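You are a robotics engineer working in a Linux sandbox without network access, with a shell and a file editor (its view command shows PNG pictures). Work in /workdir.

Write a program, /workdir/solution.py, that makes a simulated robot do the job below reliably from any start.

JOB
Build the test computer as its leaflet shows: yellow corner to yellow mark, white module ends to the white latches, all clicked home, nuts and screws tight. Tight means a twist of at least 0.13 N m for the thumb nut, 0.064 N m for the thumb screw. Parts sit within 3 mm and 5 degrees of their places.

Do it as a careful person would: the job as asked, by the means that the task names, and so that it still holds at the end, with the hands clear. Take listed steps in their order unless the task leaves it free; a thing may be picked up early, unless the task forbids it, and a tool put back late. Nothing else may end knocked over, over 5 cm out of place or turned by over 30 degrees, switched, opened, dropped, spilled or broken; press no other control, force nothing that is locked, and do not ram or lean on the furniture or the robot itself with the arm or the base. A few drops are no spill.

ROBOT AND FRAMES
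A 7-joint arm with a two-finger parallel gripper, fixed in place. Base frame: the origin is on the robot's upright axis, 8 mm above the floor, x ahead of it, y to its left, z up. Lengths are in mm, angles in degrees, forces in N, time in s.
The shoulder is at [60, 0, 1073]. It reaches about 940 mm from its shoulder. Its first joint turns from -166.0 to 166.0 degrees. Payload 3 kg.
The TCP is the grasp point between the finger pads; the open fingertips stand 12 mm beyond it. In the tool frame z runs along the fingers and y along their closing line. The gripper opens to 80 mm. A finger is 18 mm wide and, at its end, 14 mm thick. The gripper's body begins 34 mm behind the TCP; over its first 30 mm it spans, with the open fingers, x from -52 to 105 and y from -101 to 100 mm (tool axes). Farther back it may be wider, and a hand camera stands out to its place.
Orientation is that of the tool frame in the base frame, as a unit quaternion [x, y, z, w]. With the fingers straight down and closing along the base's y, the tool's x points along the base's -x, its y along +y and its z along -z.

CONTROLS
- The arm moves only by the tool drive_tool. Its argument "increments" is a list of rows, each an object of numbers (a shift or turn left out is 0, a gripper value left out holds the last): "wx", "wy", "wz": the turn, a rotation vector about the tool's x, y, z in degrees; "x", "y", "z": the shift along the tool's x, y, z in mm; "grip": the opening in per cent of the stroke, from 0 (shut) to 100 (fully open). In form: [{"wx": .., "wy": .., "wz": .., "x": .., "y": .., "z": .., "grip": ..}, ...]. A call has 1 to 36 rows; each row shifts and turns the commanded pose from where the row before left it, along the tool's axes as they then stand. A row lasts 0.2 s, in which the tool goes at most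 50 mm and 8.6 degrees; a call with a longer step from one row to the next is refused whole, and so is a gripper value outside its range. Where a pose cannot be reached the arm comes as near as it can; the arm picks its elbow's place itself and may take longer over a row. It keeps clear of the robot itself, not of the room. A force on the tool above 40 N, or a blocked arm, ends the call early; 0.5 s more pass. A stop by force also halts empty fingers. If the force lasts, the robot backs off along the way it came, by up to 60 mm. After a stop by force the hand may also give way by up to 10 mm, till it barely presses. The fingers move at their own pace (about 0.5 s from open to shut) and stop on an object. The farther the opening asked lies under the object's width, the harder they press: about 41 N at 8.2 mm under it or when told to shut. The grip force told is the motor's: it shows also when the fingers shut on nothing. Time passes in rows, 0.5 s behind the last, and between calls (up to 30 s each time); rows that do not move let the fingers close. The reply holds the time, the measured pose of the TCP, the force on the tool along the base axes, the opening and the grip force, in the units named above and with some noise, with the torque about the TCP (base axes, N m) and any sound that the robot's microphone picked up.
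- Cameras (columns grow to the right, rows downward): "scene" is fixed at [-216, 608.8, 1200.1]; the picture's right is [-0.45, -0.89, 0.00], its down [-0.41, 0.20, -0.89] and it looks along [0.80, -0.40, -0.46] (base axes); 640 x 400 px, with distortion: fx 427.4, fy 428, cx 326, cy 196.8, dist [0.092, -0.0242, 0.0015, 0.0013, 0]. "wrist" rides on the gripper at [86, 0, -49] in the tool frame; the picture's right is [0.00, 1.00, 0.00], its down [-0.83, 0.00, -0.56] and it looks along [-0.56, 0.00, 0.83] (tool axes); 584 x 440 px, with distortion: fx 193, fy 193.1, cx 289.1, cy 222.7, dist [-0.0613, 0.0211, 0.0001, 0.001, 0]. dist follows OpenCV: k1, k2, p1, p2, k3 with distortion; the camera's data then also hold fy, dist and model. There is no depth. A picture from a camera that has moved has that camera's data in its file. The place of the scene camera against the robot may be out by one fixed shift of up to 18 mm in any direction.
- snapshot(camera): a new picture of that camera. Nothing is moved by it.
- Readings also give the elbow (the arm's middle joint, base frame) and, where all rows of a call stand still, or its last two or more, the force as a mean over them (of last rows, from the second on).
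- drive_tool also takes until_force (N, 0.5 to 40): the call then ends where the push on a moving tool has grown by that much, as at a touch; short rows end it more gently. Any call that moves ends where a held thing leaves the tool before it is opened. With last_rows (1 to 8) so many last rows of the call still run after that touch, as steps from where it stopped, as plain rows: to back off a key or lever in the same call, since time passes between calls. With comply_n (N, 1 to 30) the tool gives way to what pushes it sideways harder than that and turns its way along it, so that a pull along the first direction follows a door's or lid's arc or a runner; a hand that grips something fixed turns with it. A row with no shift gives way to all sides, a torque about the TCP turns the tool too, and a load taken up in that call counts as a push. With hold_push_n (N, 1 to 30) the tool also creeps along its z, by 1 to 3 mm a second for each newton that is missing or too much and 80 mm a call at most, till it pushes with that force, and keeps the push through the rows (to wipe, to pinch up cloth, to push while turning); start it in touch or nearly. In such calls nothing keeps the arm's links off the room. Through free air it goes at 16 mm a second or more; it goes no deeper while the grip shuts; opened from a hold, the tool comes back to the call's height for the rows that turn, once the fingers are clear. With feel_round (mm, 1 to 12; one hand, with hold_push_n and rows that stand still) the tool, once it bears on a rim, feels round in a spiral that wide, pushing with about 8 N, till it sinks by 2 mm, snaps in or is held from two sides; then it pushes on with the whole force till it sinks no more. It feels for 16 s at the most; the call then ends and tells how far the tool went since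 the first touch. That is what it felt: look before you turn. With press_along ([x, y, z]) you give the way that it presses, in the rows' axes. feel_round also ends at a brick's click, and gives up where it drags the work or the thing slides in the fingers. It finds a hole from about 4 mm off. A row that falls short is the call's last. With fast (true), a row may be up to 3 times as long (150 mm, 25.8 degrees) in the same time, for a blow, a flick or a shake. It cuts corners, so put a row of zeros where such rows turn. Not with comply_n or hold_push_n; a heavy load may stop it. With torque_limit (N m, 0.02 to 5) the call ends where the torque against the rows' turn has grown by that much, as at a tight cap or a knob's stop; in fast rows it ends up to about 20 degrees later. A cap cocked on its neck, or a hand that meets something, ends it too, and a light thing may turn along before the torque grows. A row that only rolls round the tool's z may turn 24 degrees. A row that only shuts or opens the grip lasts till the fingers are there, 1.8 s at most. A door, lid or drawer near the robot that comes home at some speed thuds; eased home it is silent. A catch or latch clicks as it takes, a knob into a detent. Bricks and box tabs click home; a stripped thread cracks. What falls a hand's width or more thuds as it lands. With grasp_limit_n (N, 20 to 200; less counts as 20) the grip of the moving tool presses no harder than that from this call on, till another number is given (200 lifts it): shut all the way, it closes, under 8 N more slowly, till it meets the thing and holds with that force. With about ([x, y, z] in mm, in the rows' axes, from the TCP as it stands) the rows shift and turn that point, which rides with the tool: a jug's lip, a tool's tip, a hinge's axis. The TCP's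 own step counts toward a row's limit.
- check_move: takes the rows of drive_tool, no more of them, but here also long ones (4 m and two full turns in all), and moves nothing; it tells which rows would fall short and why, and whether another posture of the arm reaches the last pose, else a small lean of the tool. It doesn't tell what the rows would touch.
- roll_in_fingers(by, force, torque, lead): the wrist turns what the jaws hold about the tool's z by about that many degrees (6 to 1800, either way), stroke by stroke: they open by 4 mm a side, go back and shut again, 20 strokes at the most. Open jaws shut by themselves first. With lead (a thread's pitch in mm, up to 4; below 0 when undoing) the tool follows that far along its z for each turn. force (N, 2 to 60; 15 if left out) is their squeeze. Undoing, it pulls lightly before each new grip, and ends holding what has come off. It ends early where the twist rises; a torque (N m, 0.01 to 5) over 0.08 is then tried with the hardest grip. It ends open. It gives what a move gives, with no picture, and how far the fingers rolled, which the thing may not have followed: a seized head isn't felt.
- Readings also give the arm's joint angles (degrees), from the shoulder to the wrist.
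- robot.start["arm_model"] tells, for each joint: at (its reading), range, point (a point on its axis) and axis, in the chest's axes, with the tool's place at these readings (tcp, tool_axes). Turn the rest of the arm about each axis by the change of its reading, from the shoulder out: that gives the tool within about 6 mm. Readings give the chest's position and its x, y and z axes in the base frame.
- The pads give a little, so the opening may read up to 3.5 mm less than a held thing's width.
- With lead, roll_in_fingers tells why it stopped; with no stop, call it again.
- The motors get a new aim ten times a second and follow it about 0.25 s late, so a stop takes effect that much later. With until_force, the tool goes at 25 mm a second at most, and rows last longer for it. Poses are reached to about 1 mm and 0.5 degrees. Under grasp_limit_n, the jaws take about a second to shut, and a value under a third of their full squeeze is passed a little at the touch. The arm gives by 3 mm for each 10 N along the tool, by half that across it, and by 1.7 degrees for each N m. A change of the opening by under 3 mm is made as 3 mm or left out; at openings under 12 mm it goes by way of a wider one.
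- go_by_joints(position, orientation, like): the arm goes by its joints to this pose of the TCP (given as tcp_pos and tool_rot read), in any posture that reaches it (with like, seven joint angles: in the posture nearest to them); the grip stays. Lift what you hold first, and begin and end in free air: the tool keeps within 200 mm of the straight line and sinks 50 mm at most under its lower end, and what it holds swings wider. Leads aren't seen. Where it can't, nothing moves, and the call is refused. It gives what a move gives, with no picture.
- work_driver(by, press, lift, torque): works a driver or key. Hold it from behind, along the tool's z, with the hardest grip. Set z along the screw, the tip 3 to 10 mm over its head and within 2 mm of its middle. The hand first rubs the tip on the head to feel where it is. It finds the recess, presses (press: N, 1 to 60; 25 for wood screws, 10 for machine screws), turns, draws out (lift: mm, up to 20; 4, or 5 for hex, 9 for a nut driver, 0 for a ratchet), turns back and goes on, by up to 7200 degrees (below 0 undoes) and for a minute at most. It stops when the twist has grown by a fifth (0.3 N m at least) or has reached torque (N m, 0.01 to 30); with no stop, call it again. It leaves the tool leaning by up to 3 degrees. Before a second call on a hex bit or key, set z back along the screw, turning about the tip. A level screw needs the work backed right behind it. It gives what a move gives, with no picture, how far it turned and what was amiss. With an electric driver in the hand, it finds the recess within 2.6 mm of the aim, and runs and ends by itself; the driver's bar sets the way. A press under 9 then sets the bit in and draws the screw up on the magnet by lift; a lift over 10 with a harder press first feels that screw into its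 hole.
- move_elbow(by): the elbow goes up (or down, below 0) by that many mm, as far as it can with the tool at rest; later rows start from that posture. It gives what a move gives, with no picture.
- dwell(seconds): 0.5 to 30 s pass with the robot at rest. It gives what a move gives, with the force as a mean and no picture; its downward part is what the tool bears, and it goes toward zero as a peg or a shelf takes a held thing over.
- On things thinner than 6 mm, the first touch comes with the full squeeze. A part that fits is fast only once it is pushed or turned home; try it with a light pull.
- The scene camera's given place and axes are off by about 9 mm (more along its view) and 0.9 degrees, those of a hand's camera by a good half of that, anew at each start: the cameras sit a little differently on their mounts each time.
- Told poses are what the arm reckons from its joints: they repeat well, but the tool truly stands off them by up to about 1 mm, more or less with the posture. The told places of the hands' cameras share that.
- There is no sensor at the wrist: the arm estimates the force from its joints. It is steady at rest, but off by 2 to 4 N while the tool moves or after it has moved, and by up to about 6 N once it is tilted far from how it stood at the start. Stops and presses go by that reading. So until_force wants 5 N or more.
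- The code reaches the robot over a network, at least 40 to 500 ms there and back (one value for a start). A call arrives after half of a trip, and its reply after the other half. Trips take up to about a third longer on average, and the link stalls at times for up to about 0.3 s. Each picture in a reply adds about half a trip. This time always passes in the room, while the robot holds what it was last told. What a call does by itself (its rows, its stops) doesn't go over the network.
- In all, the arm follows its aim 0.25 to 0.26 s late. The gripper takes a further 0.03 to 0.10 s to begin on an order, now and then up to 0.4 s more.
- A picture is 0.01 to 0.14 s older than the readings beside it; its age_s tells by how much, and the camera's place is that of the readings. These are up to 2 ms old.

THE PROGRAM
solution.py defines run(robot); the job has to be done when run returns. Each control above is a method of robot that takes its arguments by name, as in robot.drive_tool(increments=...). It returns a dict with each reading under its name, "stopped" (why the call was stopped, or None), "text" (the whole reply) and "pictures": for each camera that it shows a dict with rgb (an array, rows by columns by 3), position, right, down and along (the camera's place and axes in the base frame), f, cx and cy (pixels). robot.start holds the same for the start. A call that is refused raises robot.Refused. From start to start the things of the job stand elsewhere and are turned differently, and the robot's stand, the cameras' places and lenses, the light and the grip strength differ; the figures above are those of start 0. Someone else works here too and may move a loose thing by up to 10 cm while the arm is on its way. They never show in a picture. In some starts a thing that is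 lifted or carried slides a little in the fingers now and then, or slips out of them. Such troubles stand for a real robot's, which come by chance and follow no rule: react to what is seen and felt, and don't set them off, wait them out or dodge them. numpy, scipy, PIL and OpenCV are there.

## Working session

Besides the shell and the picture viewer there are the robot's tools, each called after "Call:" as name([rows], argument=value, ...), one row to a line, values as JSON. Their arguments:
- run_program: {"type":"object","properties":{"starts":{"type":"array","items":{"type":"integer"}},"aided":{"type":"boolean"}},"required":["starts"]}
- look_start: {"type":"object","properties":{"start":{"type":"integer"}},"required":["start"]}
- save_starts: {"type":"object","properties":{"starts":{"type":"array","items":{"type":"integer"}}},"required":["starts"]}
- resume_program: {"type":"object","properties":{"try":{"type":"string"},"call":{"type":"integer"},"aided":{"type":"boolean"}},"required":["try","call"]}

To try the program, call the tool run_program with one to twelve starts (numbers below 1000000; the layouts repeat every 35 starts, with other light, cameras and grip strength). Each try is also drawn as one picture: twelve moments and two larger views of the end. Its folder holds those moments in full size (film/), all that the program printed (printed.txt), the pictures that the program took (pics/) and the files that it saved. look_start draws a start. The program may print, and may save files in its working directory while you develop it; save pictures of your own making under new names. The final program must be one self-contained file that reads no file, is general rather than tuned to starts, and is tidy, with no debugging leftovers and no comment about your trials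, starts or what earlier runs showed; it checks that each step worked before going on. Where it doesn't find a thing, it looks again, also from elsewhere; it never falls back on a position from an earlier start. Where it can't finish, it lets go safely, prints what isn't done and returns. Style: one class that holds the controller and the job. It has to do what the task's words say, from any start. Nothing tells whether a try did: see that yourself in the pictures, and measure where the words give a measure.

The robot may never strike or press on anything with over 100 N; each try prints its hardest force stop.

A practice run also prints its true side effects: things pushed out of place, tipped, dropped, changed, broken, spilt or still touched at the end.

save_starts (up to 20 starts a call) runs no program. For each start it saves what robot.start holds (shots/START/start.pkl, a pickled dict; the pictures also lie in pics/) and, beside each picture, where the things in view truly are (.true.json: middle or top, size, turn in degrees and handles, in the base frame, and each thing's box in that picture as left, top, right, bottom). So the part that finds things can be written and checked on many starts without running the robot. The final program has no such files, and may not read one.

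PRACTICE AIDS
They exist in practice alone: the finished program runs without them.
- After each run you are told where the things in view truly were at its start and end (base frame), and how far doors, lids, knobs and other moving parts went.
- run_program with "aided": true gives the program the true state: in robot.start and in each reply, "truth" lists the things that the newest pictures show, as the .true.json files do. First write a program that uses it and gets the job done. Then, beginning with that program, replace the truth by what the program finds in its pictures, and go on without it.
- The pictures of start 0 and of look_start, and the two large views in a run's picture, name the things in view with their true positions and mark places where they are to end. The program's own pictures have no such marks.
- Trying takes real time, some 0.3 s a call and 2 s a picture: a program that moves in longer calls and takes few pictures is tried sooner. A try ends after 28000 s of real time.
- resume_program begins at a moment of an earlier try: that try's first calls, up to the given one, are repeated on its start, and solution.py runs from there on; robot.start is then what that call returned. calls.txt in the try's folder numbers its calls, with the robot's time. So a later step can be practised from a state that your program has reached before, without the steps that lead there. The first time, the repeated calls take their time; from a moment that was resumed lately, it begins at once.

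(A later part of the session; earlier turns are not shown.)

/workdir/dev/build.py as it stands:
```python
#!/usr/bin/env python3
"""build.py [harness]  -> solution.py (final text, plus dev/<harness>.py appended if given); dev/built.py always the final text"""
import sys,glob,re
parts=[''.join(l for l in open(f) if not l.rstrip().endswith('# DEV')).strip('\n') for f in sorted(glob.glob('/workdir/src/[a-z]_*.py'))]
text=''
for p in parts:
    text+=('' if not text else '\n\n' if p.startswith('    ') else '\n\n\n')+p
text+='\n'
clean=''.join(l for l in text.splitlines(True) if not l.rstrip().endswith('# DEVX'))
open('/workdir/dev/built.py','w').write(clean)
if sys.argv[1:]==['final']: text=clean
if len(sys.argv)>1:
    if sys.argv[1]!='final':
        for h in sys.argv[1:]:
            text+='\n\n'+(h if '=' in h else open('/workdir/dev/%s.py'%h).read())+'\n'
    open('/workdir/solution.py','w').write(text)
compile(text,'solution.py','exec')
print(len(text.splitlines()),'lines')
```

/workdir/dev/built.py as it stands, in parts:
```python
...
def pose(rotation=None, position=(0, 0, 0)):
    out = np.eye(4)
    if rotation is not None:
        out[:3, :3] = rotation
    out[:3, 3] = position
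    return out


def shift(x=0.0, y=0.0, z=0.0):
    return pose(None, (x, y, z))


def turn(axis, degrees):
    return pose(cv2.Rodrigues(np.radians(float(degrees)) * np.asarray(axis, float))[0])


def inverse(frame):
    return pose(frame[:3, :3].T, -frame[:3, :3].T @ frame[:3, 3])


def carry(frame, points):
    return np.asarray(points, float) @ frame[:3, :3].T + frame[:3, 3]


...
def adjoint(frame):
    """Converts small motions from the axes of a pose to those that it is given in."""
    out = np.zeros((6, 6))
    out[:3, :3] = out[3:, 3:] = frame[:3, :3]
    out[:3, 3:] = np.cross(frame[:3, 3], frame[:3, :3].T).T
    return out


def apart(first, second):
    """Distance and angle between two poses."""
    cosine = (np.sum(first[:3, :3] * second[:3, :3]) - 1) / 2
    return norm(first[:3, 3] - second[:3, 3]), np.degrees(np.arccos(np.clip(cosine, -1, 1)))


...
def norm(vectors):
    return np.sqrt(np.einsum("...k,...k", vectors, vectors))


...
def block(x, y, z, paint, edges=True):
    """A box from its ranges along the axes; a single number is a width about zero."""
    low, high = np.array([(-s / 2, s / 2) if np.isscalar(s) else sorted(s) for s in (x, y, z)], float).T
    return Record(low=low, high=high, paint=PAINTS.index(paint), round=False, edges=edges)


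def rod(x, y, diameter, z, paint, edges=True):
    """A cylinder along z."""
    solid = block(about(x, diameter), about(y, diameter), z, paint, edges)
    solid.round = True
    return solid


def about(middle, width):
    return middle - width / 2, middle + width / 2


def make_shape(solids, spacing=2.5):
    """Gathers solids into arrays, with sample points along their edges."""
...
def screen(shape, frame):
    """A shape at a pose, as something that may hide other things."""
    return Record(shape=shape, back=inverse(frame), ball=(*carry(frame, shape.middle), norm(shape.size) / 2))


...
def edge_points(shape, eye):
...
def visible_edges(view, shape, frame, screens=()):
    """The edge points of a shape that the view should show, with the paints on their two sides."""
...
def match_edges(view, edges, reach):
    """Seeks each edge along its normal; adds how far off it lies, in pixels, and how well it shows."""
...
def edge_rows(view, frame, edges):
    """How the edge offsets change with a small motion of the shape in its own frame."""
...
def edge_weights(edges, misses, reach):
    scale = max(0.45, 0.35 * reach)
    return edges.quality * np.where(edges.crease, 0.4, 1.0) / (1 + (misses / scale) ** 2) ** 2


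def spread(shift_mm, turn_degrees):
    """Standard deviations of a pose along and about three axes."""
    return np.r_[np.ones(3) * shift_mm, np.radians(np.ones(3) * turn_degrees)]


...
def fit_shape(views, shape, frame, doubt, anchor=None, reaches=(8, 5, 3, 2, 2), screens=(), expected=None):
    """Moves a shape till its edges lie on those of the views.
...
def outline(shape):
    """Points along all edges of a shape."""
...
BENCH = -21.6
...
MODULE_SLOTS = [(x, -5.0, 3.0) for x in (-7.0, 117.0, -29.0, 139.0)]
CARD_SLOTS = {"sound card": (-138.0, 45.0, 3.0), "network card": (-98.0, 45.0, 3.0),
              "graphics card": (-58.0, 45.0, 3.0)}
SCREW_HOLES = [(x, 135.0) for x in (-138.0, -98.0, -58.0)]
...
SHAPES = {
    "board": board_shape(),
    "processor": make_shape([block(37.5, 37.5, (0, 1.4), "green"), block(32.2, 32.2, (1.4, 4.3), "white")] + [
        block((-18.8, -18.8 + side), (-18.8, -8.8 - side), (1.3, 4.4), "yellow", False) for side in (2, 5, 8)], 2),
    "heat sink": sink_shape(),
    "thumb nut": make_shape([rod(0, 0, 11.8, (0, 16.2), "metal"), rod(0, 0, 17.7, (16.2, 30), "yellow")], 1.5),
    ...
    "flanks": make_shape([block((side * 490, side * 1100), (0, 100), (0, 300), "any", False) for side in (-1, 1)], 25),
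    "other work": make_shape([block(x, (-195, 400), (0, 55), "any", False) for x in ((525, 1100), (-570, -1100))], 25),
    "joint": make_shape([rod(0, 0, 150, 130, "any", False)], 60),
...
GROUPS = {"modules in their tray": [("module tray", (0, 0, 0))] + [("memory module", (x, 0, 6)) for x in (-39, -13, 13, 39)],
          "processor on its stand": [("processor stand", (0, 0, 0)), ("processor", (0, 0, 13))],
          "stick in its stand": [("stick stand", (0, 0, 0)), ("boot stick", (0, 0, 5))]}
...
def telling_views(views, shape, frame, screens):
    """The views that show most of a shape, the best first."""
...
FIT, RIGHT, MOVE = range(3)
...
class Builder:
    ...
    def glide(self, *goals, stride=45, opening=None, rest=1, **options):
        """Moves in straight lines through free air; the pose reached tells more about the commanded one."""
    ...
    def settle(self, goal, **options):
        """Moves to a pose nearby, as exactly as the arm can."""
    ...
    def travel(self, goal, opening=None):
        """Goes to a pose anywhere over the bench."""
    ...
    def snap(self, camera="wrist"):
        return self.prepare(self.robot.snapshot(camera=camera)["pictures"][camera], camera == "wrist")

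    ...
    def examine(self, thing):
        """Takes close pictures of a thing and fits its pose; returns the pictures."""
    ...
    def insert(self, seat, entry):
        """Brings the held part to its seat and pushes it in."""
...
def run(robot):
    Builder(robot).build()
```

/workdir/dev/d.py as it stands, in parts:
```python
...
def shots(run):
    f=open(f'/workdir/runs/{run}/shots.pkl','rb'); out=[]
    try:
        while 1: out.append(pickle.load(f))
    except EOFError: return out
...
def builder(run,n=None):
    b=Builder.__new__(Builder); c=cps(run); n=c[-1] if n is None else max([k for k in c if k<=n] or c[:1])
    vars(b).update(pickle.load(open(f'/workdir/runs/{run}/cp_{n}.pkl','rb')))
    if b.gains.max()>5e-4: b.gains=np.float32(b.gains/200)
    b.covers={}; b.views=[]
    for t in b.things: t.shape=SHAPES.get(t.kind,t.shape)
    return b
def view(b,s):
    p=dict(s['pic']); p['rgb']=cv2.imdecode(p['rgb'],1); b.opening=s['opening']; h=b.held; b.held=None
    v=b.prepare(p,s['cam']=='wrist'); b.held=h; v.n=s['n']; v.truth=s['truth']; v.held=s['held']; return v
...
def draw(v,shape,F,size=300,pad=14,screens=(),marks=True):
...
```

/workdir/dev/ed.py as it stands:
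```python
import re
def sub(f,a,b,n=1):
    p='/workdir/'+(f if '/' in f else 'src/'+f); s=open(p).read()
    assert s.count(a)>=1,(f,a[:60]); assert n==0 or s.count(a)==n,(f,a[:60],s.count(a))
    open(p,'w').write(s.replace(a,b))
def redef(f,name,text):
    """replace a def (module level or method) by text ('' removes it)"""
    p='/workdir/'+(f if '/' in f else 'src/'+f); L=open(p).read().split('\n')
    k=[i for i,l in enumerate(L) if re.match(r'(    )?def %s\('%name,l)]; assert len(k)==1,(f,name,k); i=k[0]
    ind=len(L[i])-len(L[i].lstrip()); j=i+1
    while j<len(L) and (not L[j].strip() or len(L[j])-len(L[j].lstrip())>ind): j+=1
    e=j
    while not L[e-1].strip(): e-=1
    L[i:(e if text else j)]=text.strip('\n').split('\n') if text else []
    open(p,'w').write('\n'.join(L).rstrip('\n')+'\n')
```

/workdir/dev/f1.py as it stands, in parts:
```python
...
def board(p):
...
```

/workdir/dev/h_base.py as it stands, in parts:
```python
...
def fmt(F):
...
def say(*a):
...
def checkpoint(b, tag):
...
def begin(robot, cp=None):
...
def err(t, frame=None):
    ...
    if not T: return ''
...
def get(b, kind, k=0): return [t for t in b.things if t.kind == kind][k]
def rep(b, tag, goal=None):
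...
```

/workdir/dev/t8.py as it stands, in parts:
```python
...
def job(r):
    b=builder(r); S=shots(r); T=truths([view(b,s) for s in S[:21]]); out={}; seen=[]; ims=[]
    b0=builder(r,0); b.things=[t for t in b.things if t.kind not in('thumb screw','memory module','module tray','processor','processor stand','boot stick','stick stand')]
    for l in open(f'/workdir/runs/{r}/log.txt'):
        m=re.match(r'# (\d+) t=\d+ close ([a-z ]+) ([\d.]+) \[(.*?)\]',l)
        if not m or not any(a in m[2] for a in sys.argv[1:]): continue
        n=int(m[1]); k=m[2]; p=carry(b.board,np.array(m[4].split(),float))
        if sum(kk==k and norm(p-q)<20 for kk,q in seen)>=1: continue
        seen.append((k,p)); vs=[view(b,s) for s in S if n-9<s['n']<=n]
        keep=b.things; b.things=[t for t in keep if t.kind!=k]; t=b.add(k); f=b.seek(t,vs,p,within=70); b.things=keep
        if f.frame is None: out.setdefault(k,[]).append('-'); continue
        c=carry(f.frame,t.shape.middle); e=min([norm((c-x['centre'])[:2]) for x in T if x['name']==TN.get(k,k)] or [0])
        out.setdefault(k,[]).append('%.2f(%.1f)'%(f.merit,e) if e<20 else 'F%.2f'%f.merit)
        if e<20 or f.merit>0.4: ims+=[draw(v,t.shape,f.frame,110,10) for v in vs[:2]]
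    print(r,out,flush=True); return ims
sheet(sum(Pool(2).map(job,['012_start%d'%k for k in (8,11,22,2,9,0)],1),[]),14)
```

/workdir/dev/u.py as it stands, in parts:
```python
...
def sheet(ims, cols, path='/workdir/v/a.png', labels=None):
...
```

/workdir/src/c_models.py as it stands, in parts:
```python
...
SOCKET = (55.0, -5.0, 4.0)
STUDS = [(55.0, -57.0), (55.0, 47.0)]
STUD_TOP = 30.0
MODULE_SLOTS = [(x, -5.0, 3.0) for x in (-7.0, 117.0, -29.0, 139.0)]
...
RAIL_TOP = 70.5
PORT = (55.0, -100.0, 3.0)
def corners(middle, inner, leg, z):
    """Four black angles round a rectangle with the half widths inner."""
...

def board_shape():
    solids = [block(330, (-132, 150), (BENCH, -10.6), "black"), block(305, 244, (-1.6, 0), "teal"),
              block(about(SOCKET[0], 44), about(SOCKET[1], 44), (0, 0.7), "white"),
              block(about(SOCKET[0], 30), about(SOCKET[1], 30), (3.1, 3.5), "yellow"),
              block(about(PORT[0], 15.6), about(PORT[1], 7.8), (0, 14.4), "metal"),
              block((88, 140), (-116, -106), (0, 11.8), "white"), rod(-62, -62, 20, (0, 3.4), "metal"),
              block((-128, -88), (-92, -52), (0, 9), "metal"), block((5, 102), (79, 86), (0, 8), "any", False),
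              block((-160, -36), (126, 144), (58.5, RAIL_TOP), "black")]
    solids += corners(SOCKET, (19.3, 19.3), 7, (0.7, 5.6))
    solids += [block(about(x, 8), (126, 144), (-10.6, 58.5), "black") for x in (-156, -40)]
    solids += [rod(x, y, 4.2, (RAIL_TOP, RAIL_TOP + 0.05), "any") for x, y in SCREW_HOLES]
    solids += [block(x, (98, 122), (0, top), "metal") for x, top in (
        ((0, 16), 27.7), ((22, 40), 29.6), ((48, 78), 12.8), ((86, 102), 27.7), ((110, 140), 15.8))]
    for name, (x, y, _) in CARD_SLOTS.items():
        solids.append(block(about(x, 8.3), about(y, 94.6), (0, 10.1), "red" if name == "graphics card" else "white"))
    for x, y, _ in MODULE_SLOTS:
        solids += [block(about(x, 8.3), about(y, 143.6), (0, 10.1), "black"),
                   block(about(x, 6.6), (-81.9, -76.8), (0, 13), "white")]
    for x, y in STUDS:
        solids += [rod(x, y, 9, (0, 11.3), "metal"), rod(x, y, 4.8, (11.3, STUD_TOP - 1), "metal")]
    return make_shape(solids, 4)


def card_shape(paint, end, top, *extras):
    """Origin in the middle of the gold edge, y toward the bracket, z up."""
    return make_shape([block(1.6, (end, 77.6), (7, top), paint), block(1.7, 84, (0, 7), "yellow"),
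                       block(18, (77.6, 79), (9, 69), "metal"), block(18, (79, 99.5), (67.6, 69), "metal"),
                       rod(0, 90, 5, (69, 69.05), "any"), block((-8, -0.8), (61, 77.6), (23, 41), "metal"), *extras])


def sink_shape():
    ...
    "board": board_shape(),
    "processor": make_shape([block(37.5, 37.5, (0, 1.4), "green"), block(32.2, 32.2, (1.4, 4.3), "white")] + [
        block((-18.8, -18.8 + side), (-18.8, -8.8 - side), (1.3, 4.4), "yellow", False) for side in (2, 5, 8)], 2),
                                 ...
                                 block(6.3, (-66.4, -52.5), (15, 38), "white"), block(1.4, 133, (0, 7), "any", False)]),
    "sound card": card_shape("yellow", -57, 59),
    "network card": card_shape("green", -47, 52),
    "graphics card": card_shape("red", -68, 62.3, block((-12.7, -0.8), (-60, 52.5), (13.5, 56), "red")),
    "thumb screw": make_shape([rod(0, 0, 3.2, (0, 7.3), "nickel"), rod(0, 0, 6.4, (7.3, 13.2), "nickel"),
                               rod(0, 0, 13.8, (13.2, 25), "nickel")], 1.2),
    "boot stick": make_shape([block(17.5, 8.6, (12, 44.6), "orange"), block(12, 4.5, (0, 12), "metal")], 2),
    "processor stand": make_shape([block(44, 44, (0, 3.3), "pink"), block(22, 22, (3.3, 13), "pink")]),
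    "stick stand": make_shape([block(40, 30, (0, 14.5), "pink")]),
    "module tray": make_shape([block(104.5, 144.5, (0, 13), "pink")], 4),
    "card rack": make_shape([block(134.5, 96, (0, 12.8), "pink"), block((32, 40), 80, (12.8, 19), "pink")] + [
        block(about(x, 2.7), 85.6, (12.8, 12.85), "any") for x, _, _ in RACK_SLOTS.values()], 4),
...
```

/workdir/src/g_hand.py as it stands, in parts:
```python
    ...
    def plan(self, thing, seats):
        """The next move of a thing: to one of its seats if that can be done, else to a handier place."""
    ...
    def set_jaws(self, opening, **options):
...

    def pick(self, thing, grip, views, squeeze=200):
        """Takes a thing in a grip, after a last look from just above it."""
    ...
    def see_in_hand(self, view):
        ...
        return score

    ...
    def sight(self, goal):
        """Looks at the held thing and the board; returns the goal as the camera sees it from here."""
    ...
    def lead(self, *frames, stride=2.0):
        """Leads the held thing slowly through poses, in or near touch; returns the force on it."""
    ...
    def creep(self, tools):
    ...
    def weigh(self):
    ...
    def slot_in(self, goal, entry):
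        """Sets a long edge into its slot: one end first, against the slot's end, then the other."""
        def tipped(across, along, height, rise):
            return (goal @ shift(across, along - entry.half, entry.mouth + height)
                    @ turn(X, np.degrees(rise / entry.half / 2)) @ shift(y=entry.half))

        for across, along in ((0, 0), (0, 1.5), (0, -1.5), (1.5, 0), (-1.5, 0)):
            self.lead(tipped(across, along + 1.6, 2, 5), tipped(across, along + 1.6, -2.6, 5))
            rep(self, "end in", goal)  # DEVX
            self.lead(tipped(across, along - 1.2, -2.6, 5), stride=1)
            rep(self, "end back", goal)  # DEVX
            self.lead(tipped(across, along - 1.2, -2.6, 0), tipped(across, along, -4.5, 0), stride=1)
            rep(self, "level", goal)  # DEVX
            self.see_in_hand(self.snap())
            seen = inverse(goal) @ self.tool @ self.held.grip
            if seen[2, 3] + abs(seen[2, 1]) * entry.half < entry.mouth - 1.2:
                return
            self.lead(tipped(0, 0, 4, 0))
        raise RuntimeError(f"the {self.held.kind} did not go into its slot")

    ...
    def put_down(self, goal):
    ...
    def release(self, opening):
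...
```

```bash
cd /workdir; cat > dev/refine.py <<'EOF'
from d import *
import re, copy
def instances(kinds, runs=['012_start%d'%k for k in (8,11,22,2,9,0)], least=0.55, extra=2):
    out=[]
    for r in runs:
        b=builder(r); S=shots(r); sv=None; seen=[]
        for l in open(f'/workdir/runs/{r}/log.txt'):
            m=re.match(r'# (\d+) t=\d+ close ([a-z ]+) ([\d.]+) \[(.*?)\] ypr \[(.*?)\]',l)
            if not m or m[2] not in kinds or float(m[3])<least: continue
            n=int(m[1]); F=b.board@pose(Rotation.from_euler('ZYX',np.array(m[5].split(),float),degrees=True).as_matrix(),np.array(m[4].split(),float))
            if any(k==m[2] and apart(F,G)[0]<10 for k,G in seen): continue
            seen.append((m[2],F)); vs=[view(b,s) for s in S if n-9<s['n']<=n]
            sc=[screen(t.shape,t.frame) for t in b.things if t.frame is not None and t.kind not in(m[2],'other work') and not (m[2] in GROUPS and t.kind in dict(GROUPS[m[2]]))]
            if extra:
                sv=sv or [view(b,s) for s in S[:21]]
                vs+=telling_views(sv,SHAPES[m[2]],F,sc)[:extra]
            out.append(Record(run=r,kind=m[2],frame=F,views=vs,screens=sc))
    return out
def refine(I, make, P, doubt=None, rounds=(3,2,1.5,1.5), sigma=1.5):
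    """make(kind, P)-> list of solids"""
    names=list(P); P0=dict(P); P=dict(P)
    for reach in rounds:
        H=np.eye(len(names))/sigma**2; g=np.array([(P0[n]-P[n])/sigma**2 for n in names]); sh={}; D={}; sc=[]
        for k in {i.kind for i in I}:
            sh[k]=s=make_shape(make(k,Record(**P))); D[k]=[]
            for n in names:
                so=make(k,Record(**{**P,n:P[n]+0.01})); s2=copy.copy(s); s2.low=np.array([x.low for x in so]); s2.high=np.array([x.high for x in so]); D[k].append(s2)
        for i in I:
            s=sh[i.kind]; db=spread(3,3) if doubt is None else doubt
            i.frame,score=fit_shape(i.views,s,i.frame,db,reaches=(reach,reach),screens=i.screens); sc.append(score); A=[];W=[];O=[]
            local=inverse(i.frame)@pose(None,carry(i.frame,s.middle))
            for v in i.views:
                e=match_edges(v,visible_edges(v,s,i.frame,i.screens),reach)
                if len(e.index)<5: continue
                R=edge_rows(v,i.frame,e); eye=carry(inverse(i.frame),v.eye[:3,3])
                J=np.column_stack([np.sum((edge_points(s2,eye)[e.index]-e.points)/0.01*R[:,:3],1) for s2 in D[i.kind]])
                A.append(np.c_[R@adjoint(local),J]); W.append(edge_weights(e,e.offset,reach*1.3)); O.append(e.offset)
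            if not A: continue
            A=np.vstack(A);W=np.concatenate(W);O=np.concatenate(O); M=(A.T*W)@A; r=(A.T*W)@O
            K=np.linalg.inv(M[:6,:6]+np.diag(db**-2.)); H+=M[6:,6:]-M[6:,:6]@K@M[:6,6:]; g+=r[6:]-M[6:,:6]@K@r[:6]
        st=np.linalg.solve(H,g); sd=np.sqrt(np.diag(np.linalg.inv(H)))
        for n,x in zip(names,st): P[n]+=x*1.2
        print(round(np.mean(sc),3),' '.join('%s=%.2f(%.2f)'%(n,P[n],d) for n,d in zip(names,sd)),flush=True)
    return P,sh
EOF
cat > dev/r1.py <<'EOF'
from refine import *
I=instances(list(CARD_SLOTS)); print([(i.run[4:],i.kind[0],round(i.frame[2,2],1)) for i in I])
def make(k,p):
    paint,end,top={'s':('yellow',p.es,p.ts),'n':('green',p.en,p.tn),'g':('red',p.eg,p.tg)}[k[0]]
    return [block(1.6,(end,p.b0),(p.z0,top),paint),block(1.7,p.gold,(0,p.z0),'yellow'),block(p.bw,(p.b0,p.b1),(p.bz,69),'metal'),block(p.bw,(p.b1,p.te),(p.tz,69),'metal'),
      rod(0,p.hy,p.hd,(69,69.05),'any'),block((p.px,-0.8),(p.py,p.b0),(p.pz0,p.pz1),'metal')]+([block((p.sx,-0.8),(p.sy0,p.sy1),(p.sz0,p.sz1),'red')] if k[0]=='g' else [])
P=dict(es=-57,ts=59,en=-47,tn=52,eg=-68,tg=62.3,b0=77.6,b1=79,z0=7,gold=84,bw=18,bz=9,te=99.5,tz=67.6,hy=90,hd=5.6,px=-8,py=61,pz0=23,pz1=41,sx=-12.7,sy0=-60,sy1=52.5,sz0=13.5,sz1=56)
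P,sh=refine(I,make,P,rounds=(3,2,2,1.5,1.5,1.5))
sheet([draw(v,sh[i.kind],i.frame,500,6,i.screens) for i in I if i.run in('012_start0','012_start2') for v in i.views[:1]],3)
EOF
export OMP_NUM_THREADS=1 OPENBLAS_NUM_THREADS=1; cd dev; time python3 r1.py
```

```text
[('start8', 'g', np.float64(1.0)), ('start8', 's', np.float64(1.0)), ('start8', 'n', np.float64(1.0)), ('start11', 'g', np.float64(1.0)), ('start11', 's', np.float64(1.0)), ('start11', 'n', np.float64(1.0)), ('start22', 'g', np.float64(1.0)), ('start22', 's', np.float64(1.0)), ('start2', 'g', np.float64(0.0)), ('start2', 's', np.float64(-0.1)), ('start2', 'n', np.float64(-0.1)), ('start9', 'g', np.float64(0.0)), ('start9', 's', np.float64(0.0)), ('start9', 'n', np.float64(-0.1)), ('start0', 'g', np.float64(1.0)), ('start0', 's', np.float64(1.0)), ('start0', 'n', np.float64(0.0))]
0.381 es=-57.65(0.13) ts=59.15(0.07) en=-47.69(0.13) tn=52.65(0.07) eg=-69.89(0.18) tg=62.89(0.08) b0=77.23(0.12) b1=78.51(0.11) z0=6.95(0.04) gold=83.87(0.22) bw=17.75(0.05) bz=9.10(0.11) te=98.48(0.15) tz=67.65(0.07) hy=89.74(0.16) hd=5.30(0.14) px=-7.89(0.09) py=60.64(0.17) pz0=22.38(0.22) pz1=39.92(0.27) sx=-12.63(0.07) sy0=-61.18(0.25) sy1=51.80(0.18) sz0=14.29(0.32) sz1=56.72(0.13)
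0.41 es=-57.80(0.11) ts=59.14(0.08) en=-47.81(0.11) tn=52.73(0.06) eg=-69.97(0.12) tg=62.89(0.08) b0=77.10(0.10) b1=78.45(0.10) z0=6.98(0.04) gold=83.96(0.18) bw=17.70(0.05) bz=9.09(0.12) te=98.32(0.14) tz=67.53(0.07) hy=89.67(0.15) hd=5.46(0.15) px=-7.79(0.09) py=60.52(0.16) pz0=22.14(0.19) pz1=39.33(0.21) sx=-12.66(0.08) sy0=-61.36(0.21) sy1=51.63(0.18) sz0=14.41(0.34) sz1=56.76(0.13)
0.413 es=-57.84(0.11) ts=59.12(0.08) en=-47.87(0.10) tn=52.76(0.06) eg=-69.99(0.12) tg=62.88(0.08) b0=77.04(0.10) b1=78.45(0.10) z0=7.00(0.04) gold=84.00(0.17) bw=17.68(0.05) bz=9.09(0.12) te=98.25(0.13) tz=67.48(0.07) hy=89.65(0.15) hd=5.57(0.15) px=-7.77(0.09) py=60.48(0.16) pz0=22.01(0.20) pz1=39.09(0.15) sx=-12.66(0.07) sy0=-61.44(0.22) sy1=51.57(0.18) sz0=14.42(0.34) sz1=56.76(0.13)
0.416 es=-57.87(0.12) ts=59.11(0.08) en=-47.89(0.11) tn=52.77(0.07) eg=-69.98(0.13) tg=62.88(0.08) b0=77.00(0.10) b1=78.48(0.10) z0=7.01(0.05) gold=84.02(0.18) bw=17.66(0.05) bz=9.10(0.12) te=98.20(0.13) tz=67.44(0.08) hy=89.66(0.15) hd=5.74(0.16) px=-7.75(0.10) py=60.47(0.17) pz0=21.94(0.23) pz1=39.01(0.15) sx=-12.68(0.08) sy0=-61.42(0.23) sy1=51.58(0.19) sz0=14.40(0.35) sz1=56.74(0.14)
0.416 es=-57.88(0.11) ts=59.10(0.08) en=-47.89(0.11) tn=52.77(0.07) eg=-69.97(0.13) tg=62.88(0.08) b0=76.98(0.10) b1=78.50(0.10) z0=7.01(0.05) gold=84.04(0.18) bw=17.64(0.05) bz=9.10(0.12) te=98.17(0.13) tz=67.41(0.08) hy=89.67(0.15) hd=5.84(0.15) px=-7.74(0.10) py=60.48(0.17) pz0=21.84(0.24) pz1=38.97(0.15) sx=-12.69(0.08) sy0=-61.42(0.23) sy1=51.58(0.19) sz0=14.37(0.36) sz1=56.73(0.14)
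0.415 es=-57.88(0.11) ts=59.09(0.08) en=-47.90(0.11) tn=52.78(0.07) eg=-69.97(0.13) tg=62.87(0.08) b0=76.96(0.10) b1=78.51(0.10) z0=7.01(0.05) gold=84.04(0.18) bw=17.63(0.05) bz=9.12(0.11) te=98.15(0.13) tz=67.40(0.08) hy=89.67(0.15) hd=5.90(0.15) px=-7.74(0.10) py=60.48(0.17) pz0=21.70(0.25) pz1=38.95(0.15) sx=-12.70(0.08) sy0=-61.42(0.23) sy1=51.57(0.19) sz0=14.33(0.36) sz1=56.71(0.14)
real	0m9.024s
user	0m8.161s
sys	0m0.288s
```

View /workdir/v/a.png

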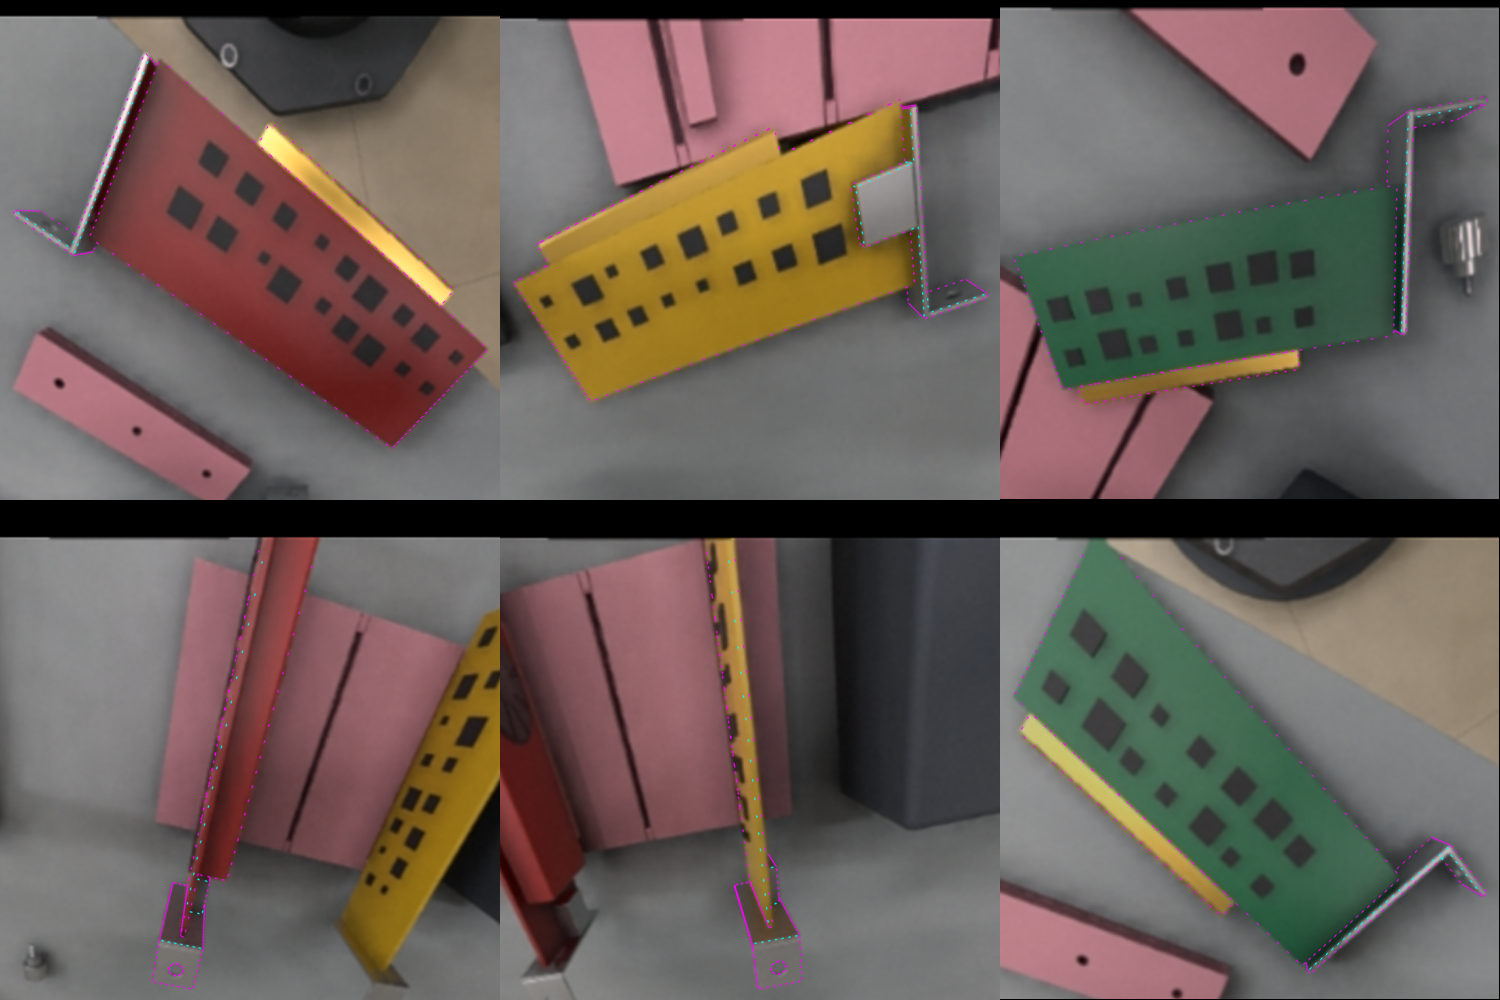

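```bash
cd /workdir; cat > /tmp/e.py <<'EOF'
import sys; sys.path.insert(0,'/workdir/dev')
from ed import *
redef('c_models.py','card_shape','''
def card_shape(paint, end, top, *extras):
    """Origin in the middle of the gold edge, y toward the bracket, z up."""
    return make_shape([block(1.6, (end, 77), (7, top), paint), block(1.7, 84, (0, 7), "yellow"),
                       block(17.8, (77, 78.5), (9, 69), "metal"), block(17.8, (78.5, 98.3), (67.5, 69), "metal"),
                       rod(0, 89.8, 6, (69, 69.05), "any"), block((-7.8, -0.8), (60.6, 77), (21.5, 39), "metal"), *extras])
''')
sub('c_models.py','"yellow", -57, 59','"yellow", -58, 59')
sub('c_models.py','"green", -47, 52','"green", -48, 52.9')
sub('c_models.py','-68, 62.3, block((-12.7, -0.8), (-60, 52.5), (13.5, 56), "red")','-70, 63, block((-12.8, -0.8), (-61.5, 51.6), (14.3, 56.8), "red")')
EOF
python3 /tmp/e.py; python3 dev/build.py; cat > dev/r2.py <<'EOF'
from refine import *
def go(kinds,make,P,doubt=None,**kw):
    I=instances(kinds,**kw); print(kinds,len(I)); import io,contextlib
    f=io.StringIO()
    with contextlib.redirect_stdout(f): P,sh=refine(I,make,P,doubt,rounds=(3,2,2,1.5,1.5))
    L=f.getvalue().splitlines(); print(L[0][:6],L[-1]); b={r:builder(r) for r in {i.run for i in I}}
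    print('  low over bench',np.round([carry(i.frame,outline(sh[i.kind]))[:,2].min()-b[i.run].bench for i in I],1))
    return [draw(v,sh[i.kind],i.frame,300,6,i.screens) for i in I[:1] for v in i.views[:2]]
L=spread(3,(0.01,0.01,3)); ims=[]
ims+=go(['heat sink'],lambda k,p:[block(p.w,p.d,(5.5,36),'metal'),block(p.ew,p.el,(p.e0,p.e1),'metal'),block(36,36,(0,5.5),'metal',False)]+[rod(0,s*p.hy,p.hd,(p.e1,p.e1+.05),'black') for s in(-1,1)]+corners((0,0),(p.cx,p.cy),p.leg,(36,p.ct)),dict(w=78,d=56,ew=21.5,el=124,e0=4,e1=6.4,hy=52,hd=6,cx=30.4,cy=25.4,leg=7,ct=41),L)
ims+=go(['cooler fan'],lambda k,p:[block(p.w,p.d,(0,p.h),'black'),rod(0,0,p.r,(p.h,p.h2),'copper')],dict(w=60,d=50,h=15.3,h2=15.6,r=44),L)
ims+=go(['thumb nut'],lambda k,p:[rod(0,0,p.a,(0,p.h),'metal'),rod(0,0,p.b,(p.h,p.l),'yellow')],dict(a=11.8,b=17.7,h=16.2,l=30),extra=0)
ims+=go(['stick in its stand'],lambda k,p:[block(p.w,p.d,(17,p.h),'orange'),block(12,4.5,(5,17),'metal'),block(p.a,p.b,(0,p.c),'pink')],dict(w=17.5,d=8.6,h=49.6,a=40,b=30,c=14.5),L)
ims+=go(['processor on its stand'],lambda k,p:[block(p.a,p.a,(0,p.b),'pink'),block(22,22,(p.b,13),'pink'),block(p.w,p.w,(13,p.h1),'green'),block(p.l,p.l,(p.h1,p.h2),'white')]+[block((-18.8,-18.8+s),(-18.8,-8.8-s),(14.3,17.4),'yellow',False) for s in(2,5,8)],dict(a=44,b=3.3,w=37.5,h1=14.4,h2=17.3,l=32.2),L)
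ims+=go(['modules in their tray'],lambda k,p:[block(p.a,p.b,(0,p.c),'pink')]+[s for x in(-1.5,-.5,.5,1.5) for s in(block(about(x*p.pitch,p.w),(p.y1,p.y2),(13,p.h),'blue'),block(about(x*p.pitch,p.w),(-p.y2,p.y1),(13,p.z),'blue'),block(about(x*p.pitch,p.ww),(p.y0,p.y1),(p.z,p.hw),'white'))],dict(a=104.5,b=144.5,c=13,pitch=26,w=6,ww=6.3,y0=-66.4,y1=-52.5,y2=66.3,h=44,hw=44,z=21),L)
ims+=go(['card rack'],lambda k,p:[block(p.a,p.b,(0,p.c),'pink'),block((p.x0,p.x1),p.l,(p.c,p.h),'pink')]+[block(about(x*p.pitch,p.sw),p.sl,(p.c,p.c+.05),'any') for x in(-1,0,1)],dict(a=134.5,b=96,c=12.8,x0=32,x1=40,l=80,h=19,pitch=45,sw=2.7,sl=85.6),L)
ims+=go(['screw stand'],lambda k,p:[block(p.a,p.b,(0,p.c),'pink')]+[rod(x*p.pitch,0,p.d,(p.c,p.c+.05),'any') for x in(-1,0,1)],dict(a=107.5,b=29.8,c=10.8,pitch=38,d=3.8),L)
sheet(ims,6)
EOF
export OMP_NUM_THREADS=1 OPENBLAS_NUM_THREADS=1; cd dev; time python3 r2.py
```

```text
1605 lines
['heat sink'] 6
0.448  0.477 w=77.62(0.06) d=55.92(0.07) ew=21.54(0.09) el=123.29(0.12) e0=6.20(0.25) e1=6.56(0.10) hy=51.97(0.06) hd=6.37(0.08) cx=30.43(0.03) cy=25.39(0.04) leg=6.95(0.05) ct=40.56(0.09)
  low over bench [ 0.2  0.5 -1.2  0.4 -0.1  0.1]
['cooler fan'] 6
0.494  0.547 w=59.73(0.06) d=49.76(0.05) h=14.89(0.16) h2=15.84(1.50) r=43.84(0.07)
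  low over bench [0.8 0.8 0.5 0.9 0.7 0.6]
['thumb nut'] 12
0.437  0.488 a=12.06(0.07) b=17.64(0.06) h=16.23(0.07) l=29.49(0.08)
  low over bench [-0.1  0.1  0.  -0.   0.2 -0.2  0.2  0.  -0.  -0.2  0.4 -0.2]
['stick in its stand'] 6
0.404  0.441 w=16.89(0.10) d=7.98(0.09) h=48.86(0.20) a=40.13(0.07) b=30.10(0.06) c=13.80(0.21)
  low over bench [0.2 0.1 0.1 0.1 0.4 0.2]
['processor on its stand'] 6
0.302  0.301 a=44.06(0.05) b=3.30(0.15) w=37.59(0.06) h1=13.37(0.14) h2=16.78(0.12) l=32.61(0.06)
  low over bench [0.4 0.5 0.2 0.2 0.4 0.3]
['modules in their tray'] 6
0.258  0.268 a=104.08(0.09) b=144.98(0.14) c=12.58(0.26) pitch=25.97(0.02) w=5.92(0.04) ww=6.47(0.06) y0=-66.43(0.06) y1=-52.48(0.06) y2=65.84(0.08) h=43.27(0.21) hw=43.36(0.21) z=20.94(0.42)
  low over bench [0.4 0.3 0.4 0.3 0.5 0.5]
['card rack'] 6
0.388  0.419 a=135.50(0.09) b=96.48(0.08) c=11.65(0.46) x0=33.08(0.14) x1=40.64(0.17) l=79.93(0.41) h=17.65(0.54) pitch=45.08(0.02) sw=2.93(0.04) sl=85.23(0.21)
  low over bench [ 0.5 -0.1  1.   0.7  1.4  0.7]
['screw stand'] 6
0.604  0.61 a=107.74(0.08) b=29.80(0.05) c=10.84(0.18) pitch=37.97(0.04) d=3.95(0.05)
  low over bench [ 0.2 -0.1 -0.2 -0.1  0.3  0.2]
real	0m25.108s
user	0m24.458s
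sys	0m0.492s
```

View /workdir/v/a.png

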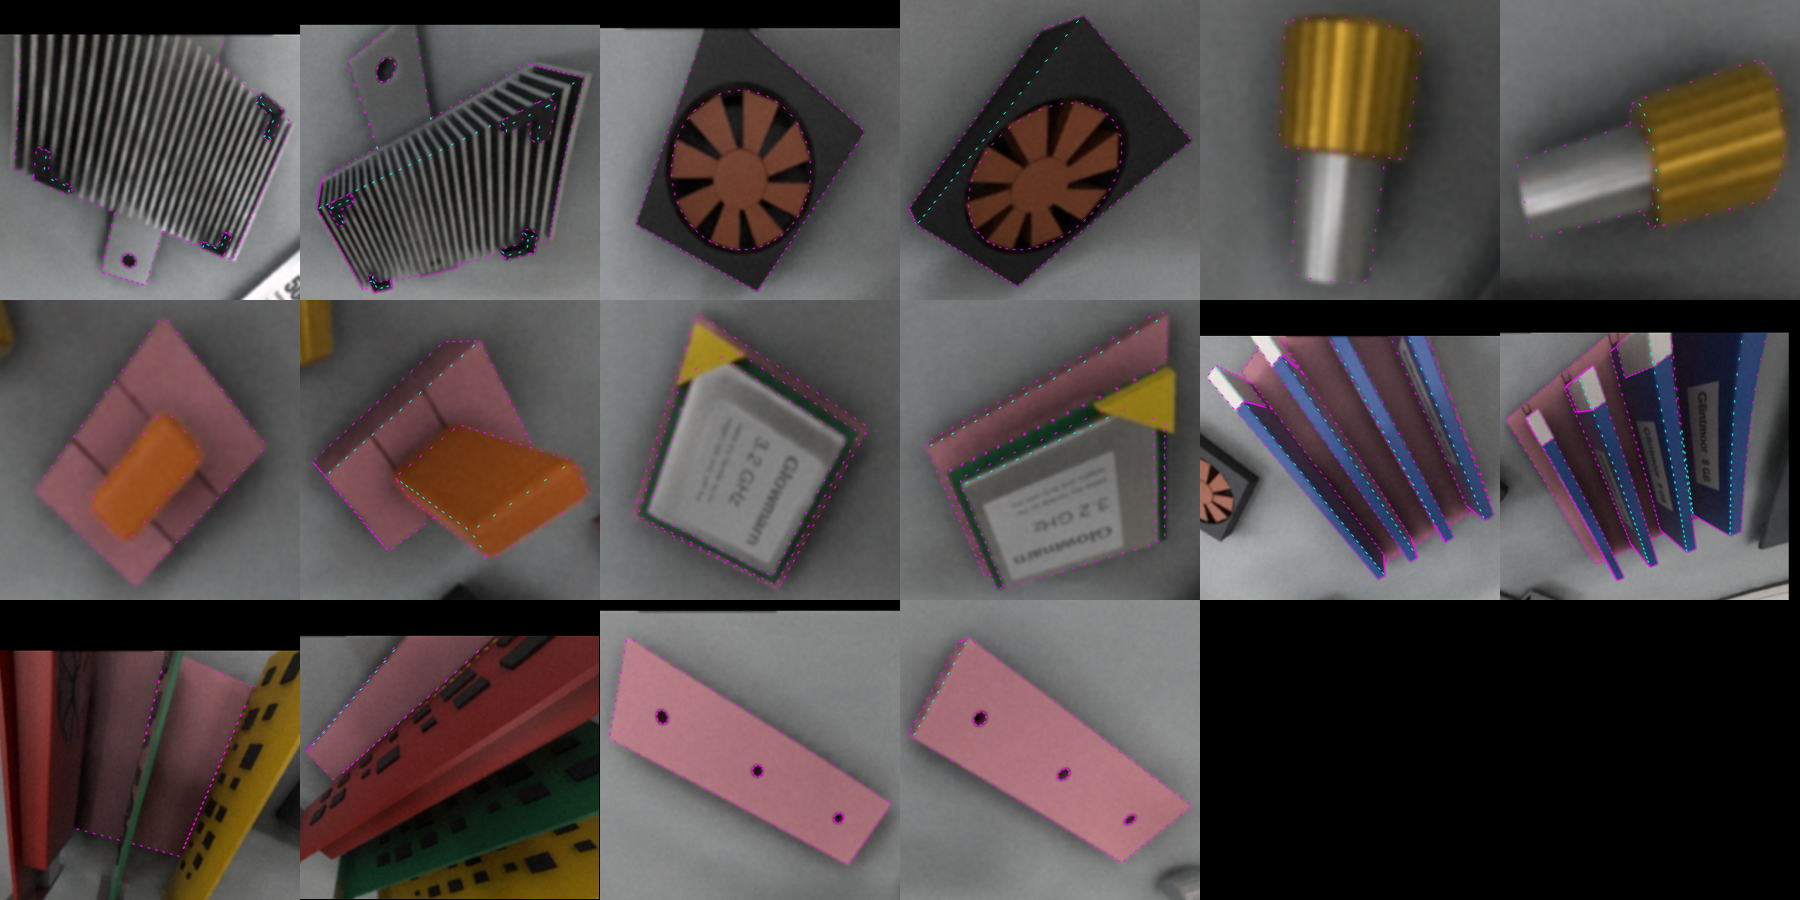

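```bash
cd /workdir; cat > dev/r3.py <<'EOF'
from refine import *
I=[]
for r in ['012_start%d'%k for k in (8,11,22,2,0)]:
    b=builder(r,0); S=shots(r); vs=[view(b,s) for s in S[:21]]
    I.append(Record(run=r,kind='board',frame=b.board,views=[v for v in vs if norm((v.eye[:3,3]-b.board[:3,3])[:2])<260],screens=[]))
def make(k,p):
    so=[block(p.fw,(p.f0,p.f1),(BENCH,p.fz),'black'),block(305,244,(-1.6,0),'teal'),block(about(p.sx,p.sw),about(p.sy,p.sw),(0,p.sh),'white'),block(about(p.sx,p.gw),about(p.sy,p.gw),(p.gz-.4,p.gz),'yellow'),
     block(about(p.ux,p.uw),about(p.uy,p.ud),(0,p.uh),'metal'),block((p.a0,p.a1),(p.a2,p.a3),(0,p.a4),'white'),rod(p.bx,p.by,20,(0,3.4),'metal'),block((p.c0,p.c1),(p.c2,p.c3),(0,p.c4),'metal'),block((5,102),(79,86),(0,8),'any',False),
     block((p.r0,p.r1),(p.r2,p.r3),(p.r4,p.r5),'black')]+corners((p.sx,p.sy),(p.ci,p.ci),7,(0.7,p.ch))
    so+=[block(about(x,8),(p.r2,p.r3),(-10.6,p.r4),'black') for x in(p.r0+4,p.r1-4)]+[rod(x+p.hx,p.hy,p.hd,(p.r5,p.r5+.05),'any') for x,y in SCREW_HOLES]
    so+=[block(x,(p.i0,p.i1),(0,top),'metal') for x,top in(((0,16),p.t0),((22,40),p.t1),((48,78),p.t2),((86,102),p.t0),((110,140),p.t3))]
    for n,(x,y,_) in CARD_SLOTS.items(): so.append(block(about(x+p.kx,p.kw),about(p.ky,p.kl),(0,p.kh),'red' if n[0]=='g' else 'white'))
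    for x,y,_ in MODULE_SLOTS: so+=[block(about(x+p.mx,p.mw),about(p.my,p.ml),(0,p.mh),'black'),block(about(x+p.mx,p.lw),(p.l0,p.l1),(0,p.lh),'white')]
    for y in(p.y0,p.y1): so+=[rod(p.x0,y,p.d0,(0,p.h0),'metal'),rod(p.x0,y,p.d1,(p.h0,p.h1),'metal')]
    return so
P=dict(fw=330,f0=-132,f1=150,fz=-10.6,sx=55,sy=-5,sw=44,sh=.7,gw=30,gz=3.5,ux=55,uy=-100,uw=15.6,ud=7.8,uh=14.4,a0=88,a1=140,a2=-116,a3=-106,a4=11.8,bx=-62,by=-62,c0=-128,c1=-88,c2=-92,c3=-52,c4=9,r0=-160,r1=-36,r2=126,r3=144,r4=58.5,r5=70.5,ci=19.3,ch=5.6,hx=0,hy=135,hd=4.2,i0=98,i1=122,t0=27.7,t1=29.6,t2=12.8,t3=15.8,kx=0,kw=8.3,ky=45,kl=94.6,kh=10.1,mx=0,mw=8.3,my=-5,ml=143.6,mh=10.1,lw=6.6,l0=-81.9,l1=-76.8,lh=13,x0=55,y0=-57,y1=47,d0=9,h0=11.3,d1=4.8,h1=29)
P,sh=refine(I,make,P,spread(3,(.03,.03,1)),rounds=(2,1.5,1.5))
EOF
export OMP_NUM_THREADS=1 OPENBLAS_NUM_THREADS=1; cd dev; time python3 r3.py | tail -1
```

```text
0.397 fw=329.69(0.14) f0=-131.73(0.06) f1=149.62(0.09) fz=-10.79(0.10) sx=54.94(0.03) sy=-5.05(0.04) sw=44.19(0.05) sh=0.27(0.09) gw=29.91(0.06) gz=3.15(0.08) ux=55.15(0.10) uy=-99.94(0.08) uw=16.24(0.19) ud=8.69(0.14) uh=14.19(0.18) a0=87.80(0.15) a1=140.20(0.17) a2=-116.22(0.09) a3=-105.67(0.08) a4=11.35(0.12) bx=-62.07(0.09) by=-61.90(0.08) c0=-128.75(0.08) c1=-87.75(0.07) c2=-92.12(0.07) c3=-51.83(0.07) c4=8.59(0.10) r0=-160.01(0.05) r1=-36.05(0.04) r2=126.13(0.05) r3=143.73(0.06) r4=58.60(0.10) r5=70.34(0.06) ci=19.30(0.03) ch=5.49(0.11) hx=-0.02(0.06) hy=134.96(0.06) hd=4.20(0.07) i0=97.84(0.06) i1=121.92(0.05) t0=27.26(0.08) t1=29.29(0.11) t2=12.39(0.09) t3=15.36(0.08) kx=-0.16(0.04) kw=8.92(0.06) ky=45.04(0.07) kl=94.77(0.11) kh=9.90(0.08) mx=-0.03(0.03) mw=8.34(0.04) my=-5.13(0.09) ml=143.63(0.16) mh=9.55(0.06) lw=7.01(0.12) l0=-81.89(0.08) l1=-76.62(0.08) lh=12.77(0.12) x0=55.07(0.05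) y0=-57.05(0.07) y1=46.92(0.07) d0=8.95(0.09) h0=11.10(0.18) d1=4.74(0.10) h1=28.55(0.16)
real	0m11.705s
user	0m11.566s
sys	0m0.137s
```

```bash
cd /workdir; cat > /tmp/e.py <<'EOF'
import sys; sys.path.insert(0,'/workdir/dev')
from ed import *
f='c_models.py'
redef(f,'board_shape','''
def board_shape():
    solids = [block(329.8, (-131.8, 149.7), (BENCH, -10.7), "black"), block(305, 244, (-1.6, 0), "teal"),
              block(about(SOCKET[0], 44.1), about(SOCKET[1], 44.1), (0, 0.4), "white"),
              block(about(SOCKET[0], 30), about(SOCKET[1], 30), (2.8, 3.2), "yellow"),
              block(about(PORT[0], 16.2), about(PORT[1], 8.6), (0, 14.1), "metal"),
              block((88, 140), (-116.1, -105.8), (0, 11.4), "white"), rod(-62, -62, 20, (0, 3.2), "metal"),
              block((-128.7, -87.8), (-92, -52), (0, 8.6), "metal"), block((5, 102), (79, 86), (0, 8), "any", False),
              block((-160, -36), (126.1, 143.9), (58.5, RAIL_TOP), "black")]
    solids += corners(SOCKET, (19.3, 19.3), 7, (0.4, 5.5))
    solids += [block(about(x, 8), (126.1, 143.9), (-10.7, 58.5), "black") for x in (-156, -40)]
    solids += [rod(x, y, 4.2, (RAIL_TOP, RAIL_TOP + 0.05), "any") for x, y in SCREW_HOLES]
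    solids += [block(x, (98, 122), (0, top), "metal") for x, top in (
        ((0, 16), 27.3), ((22, 40), 29.3), ((48, 78), 12.4), ((86, 102), 27.3), ((110, 140), 15.4))]
    for name, (x, y, _) in CARD_SLOTS.items():
        solids.append(block(about(x, 8.8), about(y, 94.8), (0, 9.9), "red" if name == "graphics card" else "white"))
    for x, y, _ in MODULE_SLOTS:
        solids += [block(about(x, 8.4), about(y, 143.6), (0, 9.7), "black"),
                   block(about(x, 7), (-81.9, -76.8), (0, 12.8), "white")]
    for x, y in STUDS:
        solids += [rod(x, y, 9, (0, 11.1), "metal"), rod(x, y, 4.8, (11.1, STUD_TOP), "metal")]
    return make_shape(solids, 4)
''')
sub(f,'STUD_TOP = 30.0','STUD_TOP = 28.7')
sub(f,'block(17.5, 8.6, (12, 44.6), "orange")','block(17.1, 8.2, (12, 44.4), "orange")')
sub(f,'block(40, 30, (0, 14.5), "pink")','block(40, 30, (0, 14), "pink")')
sub(f,'block(104.5, 144.5, (0, 13), "pink")','block(104, 145, (0, 12.8), "pink")')
sub(f,'block(134.5, 96, (0, 12.8), "pink"), block((32, 40), 80, (12.8, 19), "pink")','block(135.2, 96.2, (0, 12.8), "pink"), block((33, 40.6), 80, (12.8, 19), "pink")')
sub(f,'block(32.2, 32.2, (1.4, 4.3), "white")','block(32.5, 32.5, (1.1, 4.2), "white")')
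sub(f,'block(37.5, 37.5, (0, 1.4), "green")','block(37.5, 37.5, (0, 1.1), "green")')
sub('g_hand.py','along - 1.2','along - 2.4',0)
EOF
python3 /tmp/e.py
cat > dev/h_x3.py <<'EOF'
def run(robot):
    b = begin(robot, '015_start8/cp_167'); B = b.board
    for t in b.things: t.shape = SHAPES[t.kind]
    t = get(b, 'thumb nut'); seats = [B @ shift(*STUDS[0], 14.8) @ turn(Z, a) for a in range(0, 360, 15)]
    for _ in range(3):
        vs = b.examine(t); m = b.plan(t, seats); say('PLAN', t.kind, m.grip.use, round(m.cost), fmt(m.grip.tool), '->', fmt(inverse(b.board) @ m.goal))
        b.pick(t, m.grip, vs); b.see_in_hand(b.snap())
        if m.grip.use == FIT: break
        b.put_down(m.goal); b.release(m.grip.opening); b.set_jaws(80)
    seat = m.goal
    b.travel(seat @ shift(0, 0, 45) @ inverse(t.grip)); goal = b.sight(seat)
    b.settle(goal @ shift(0, 0, 20) @ inverse(t.grip), stride=10); b.weigh(); goal = b.sight(seat); b.goal = goal; checkpoint(b, 'over nut')
    for z in range(17, -4, -1):
        load = b.lead(goal @ shift(z=z)); rep(b, 'z %d' % z, goal)
        if load[2] > 6: break
    b.snap(); say(err(t, b.tool @ t.grip)); b.snap('scene')
    b.creep([pose(b.aim[:3, :3], b.tool[:3, 3])])
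    b.release(26); b.set_jaws(80); b.snap(); say(err(t, goal), B[2, 3]); b.glide(b.aim); checkpoint(b, 'nut on')
EOF
python3 dev/build.py h_base h_x3
```

```text
1688 lines
```

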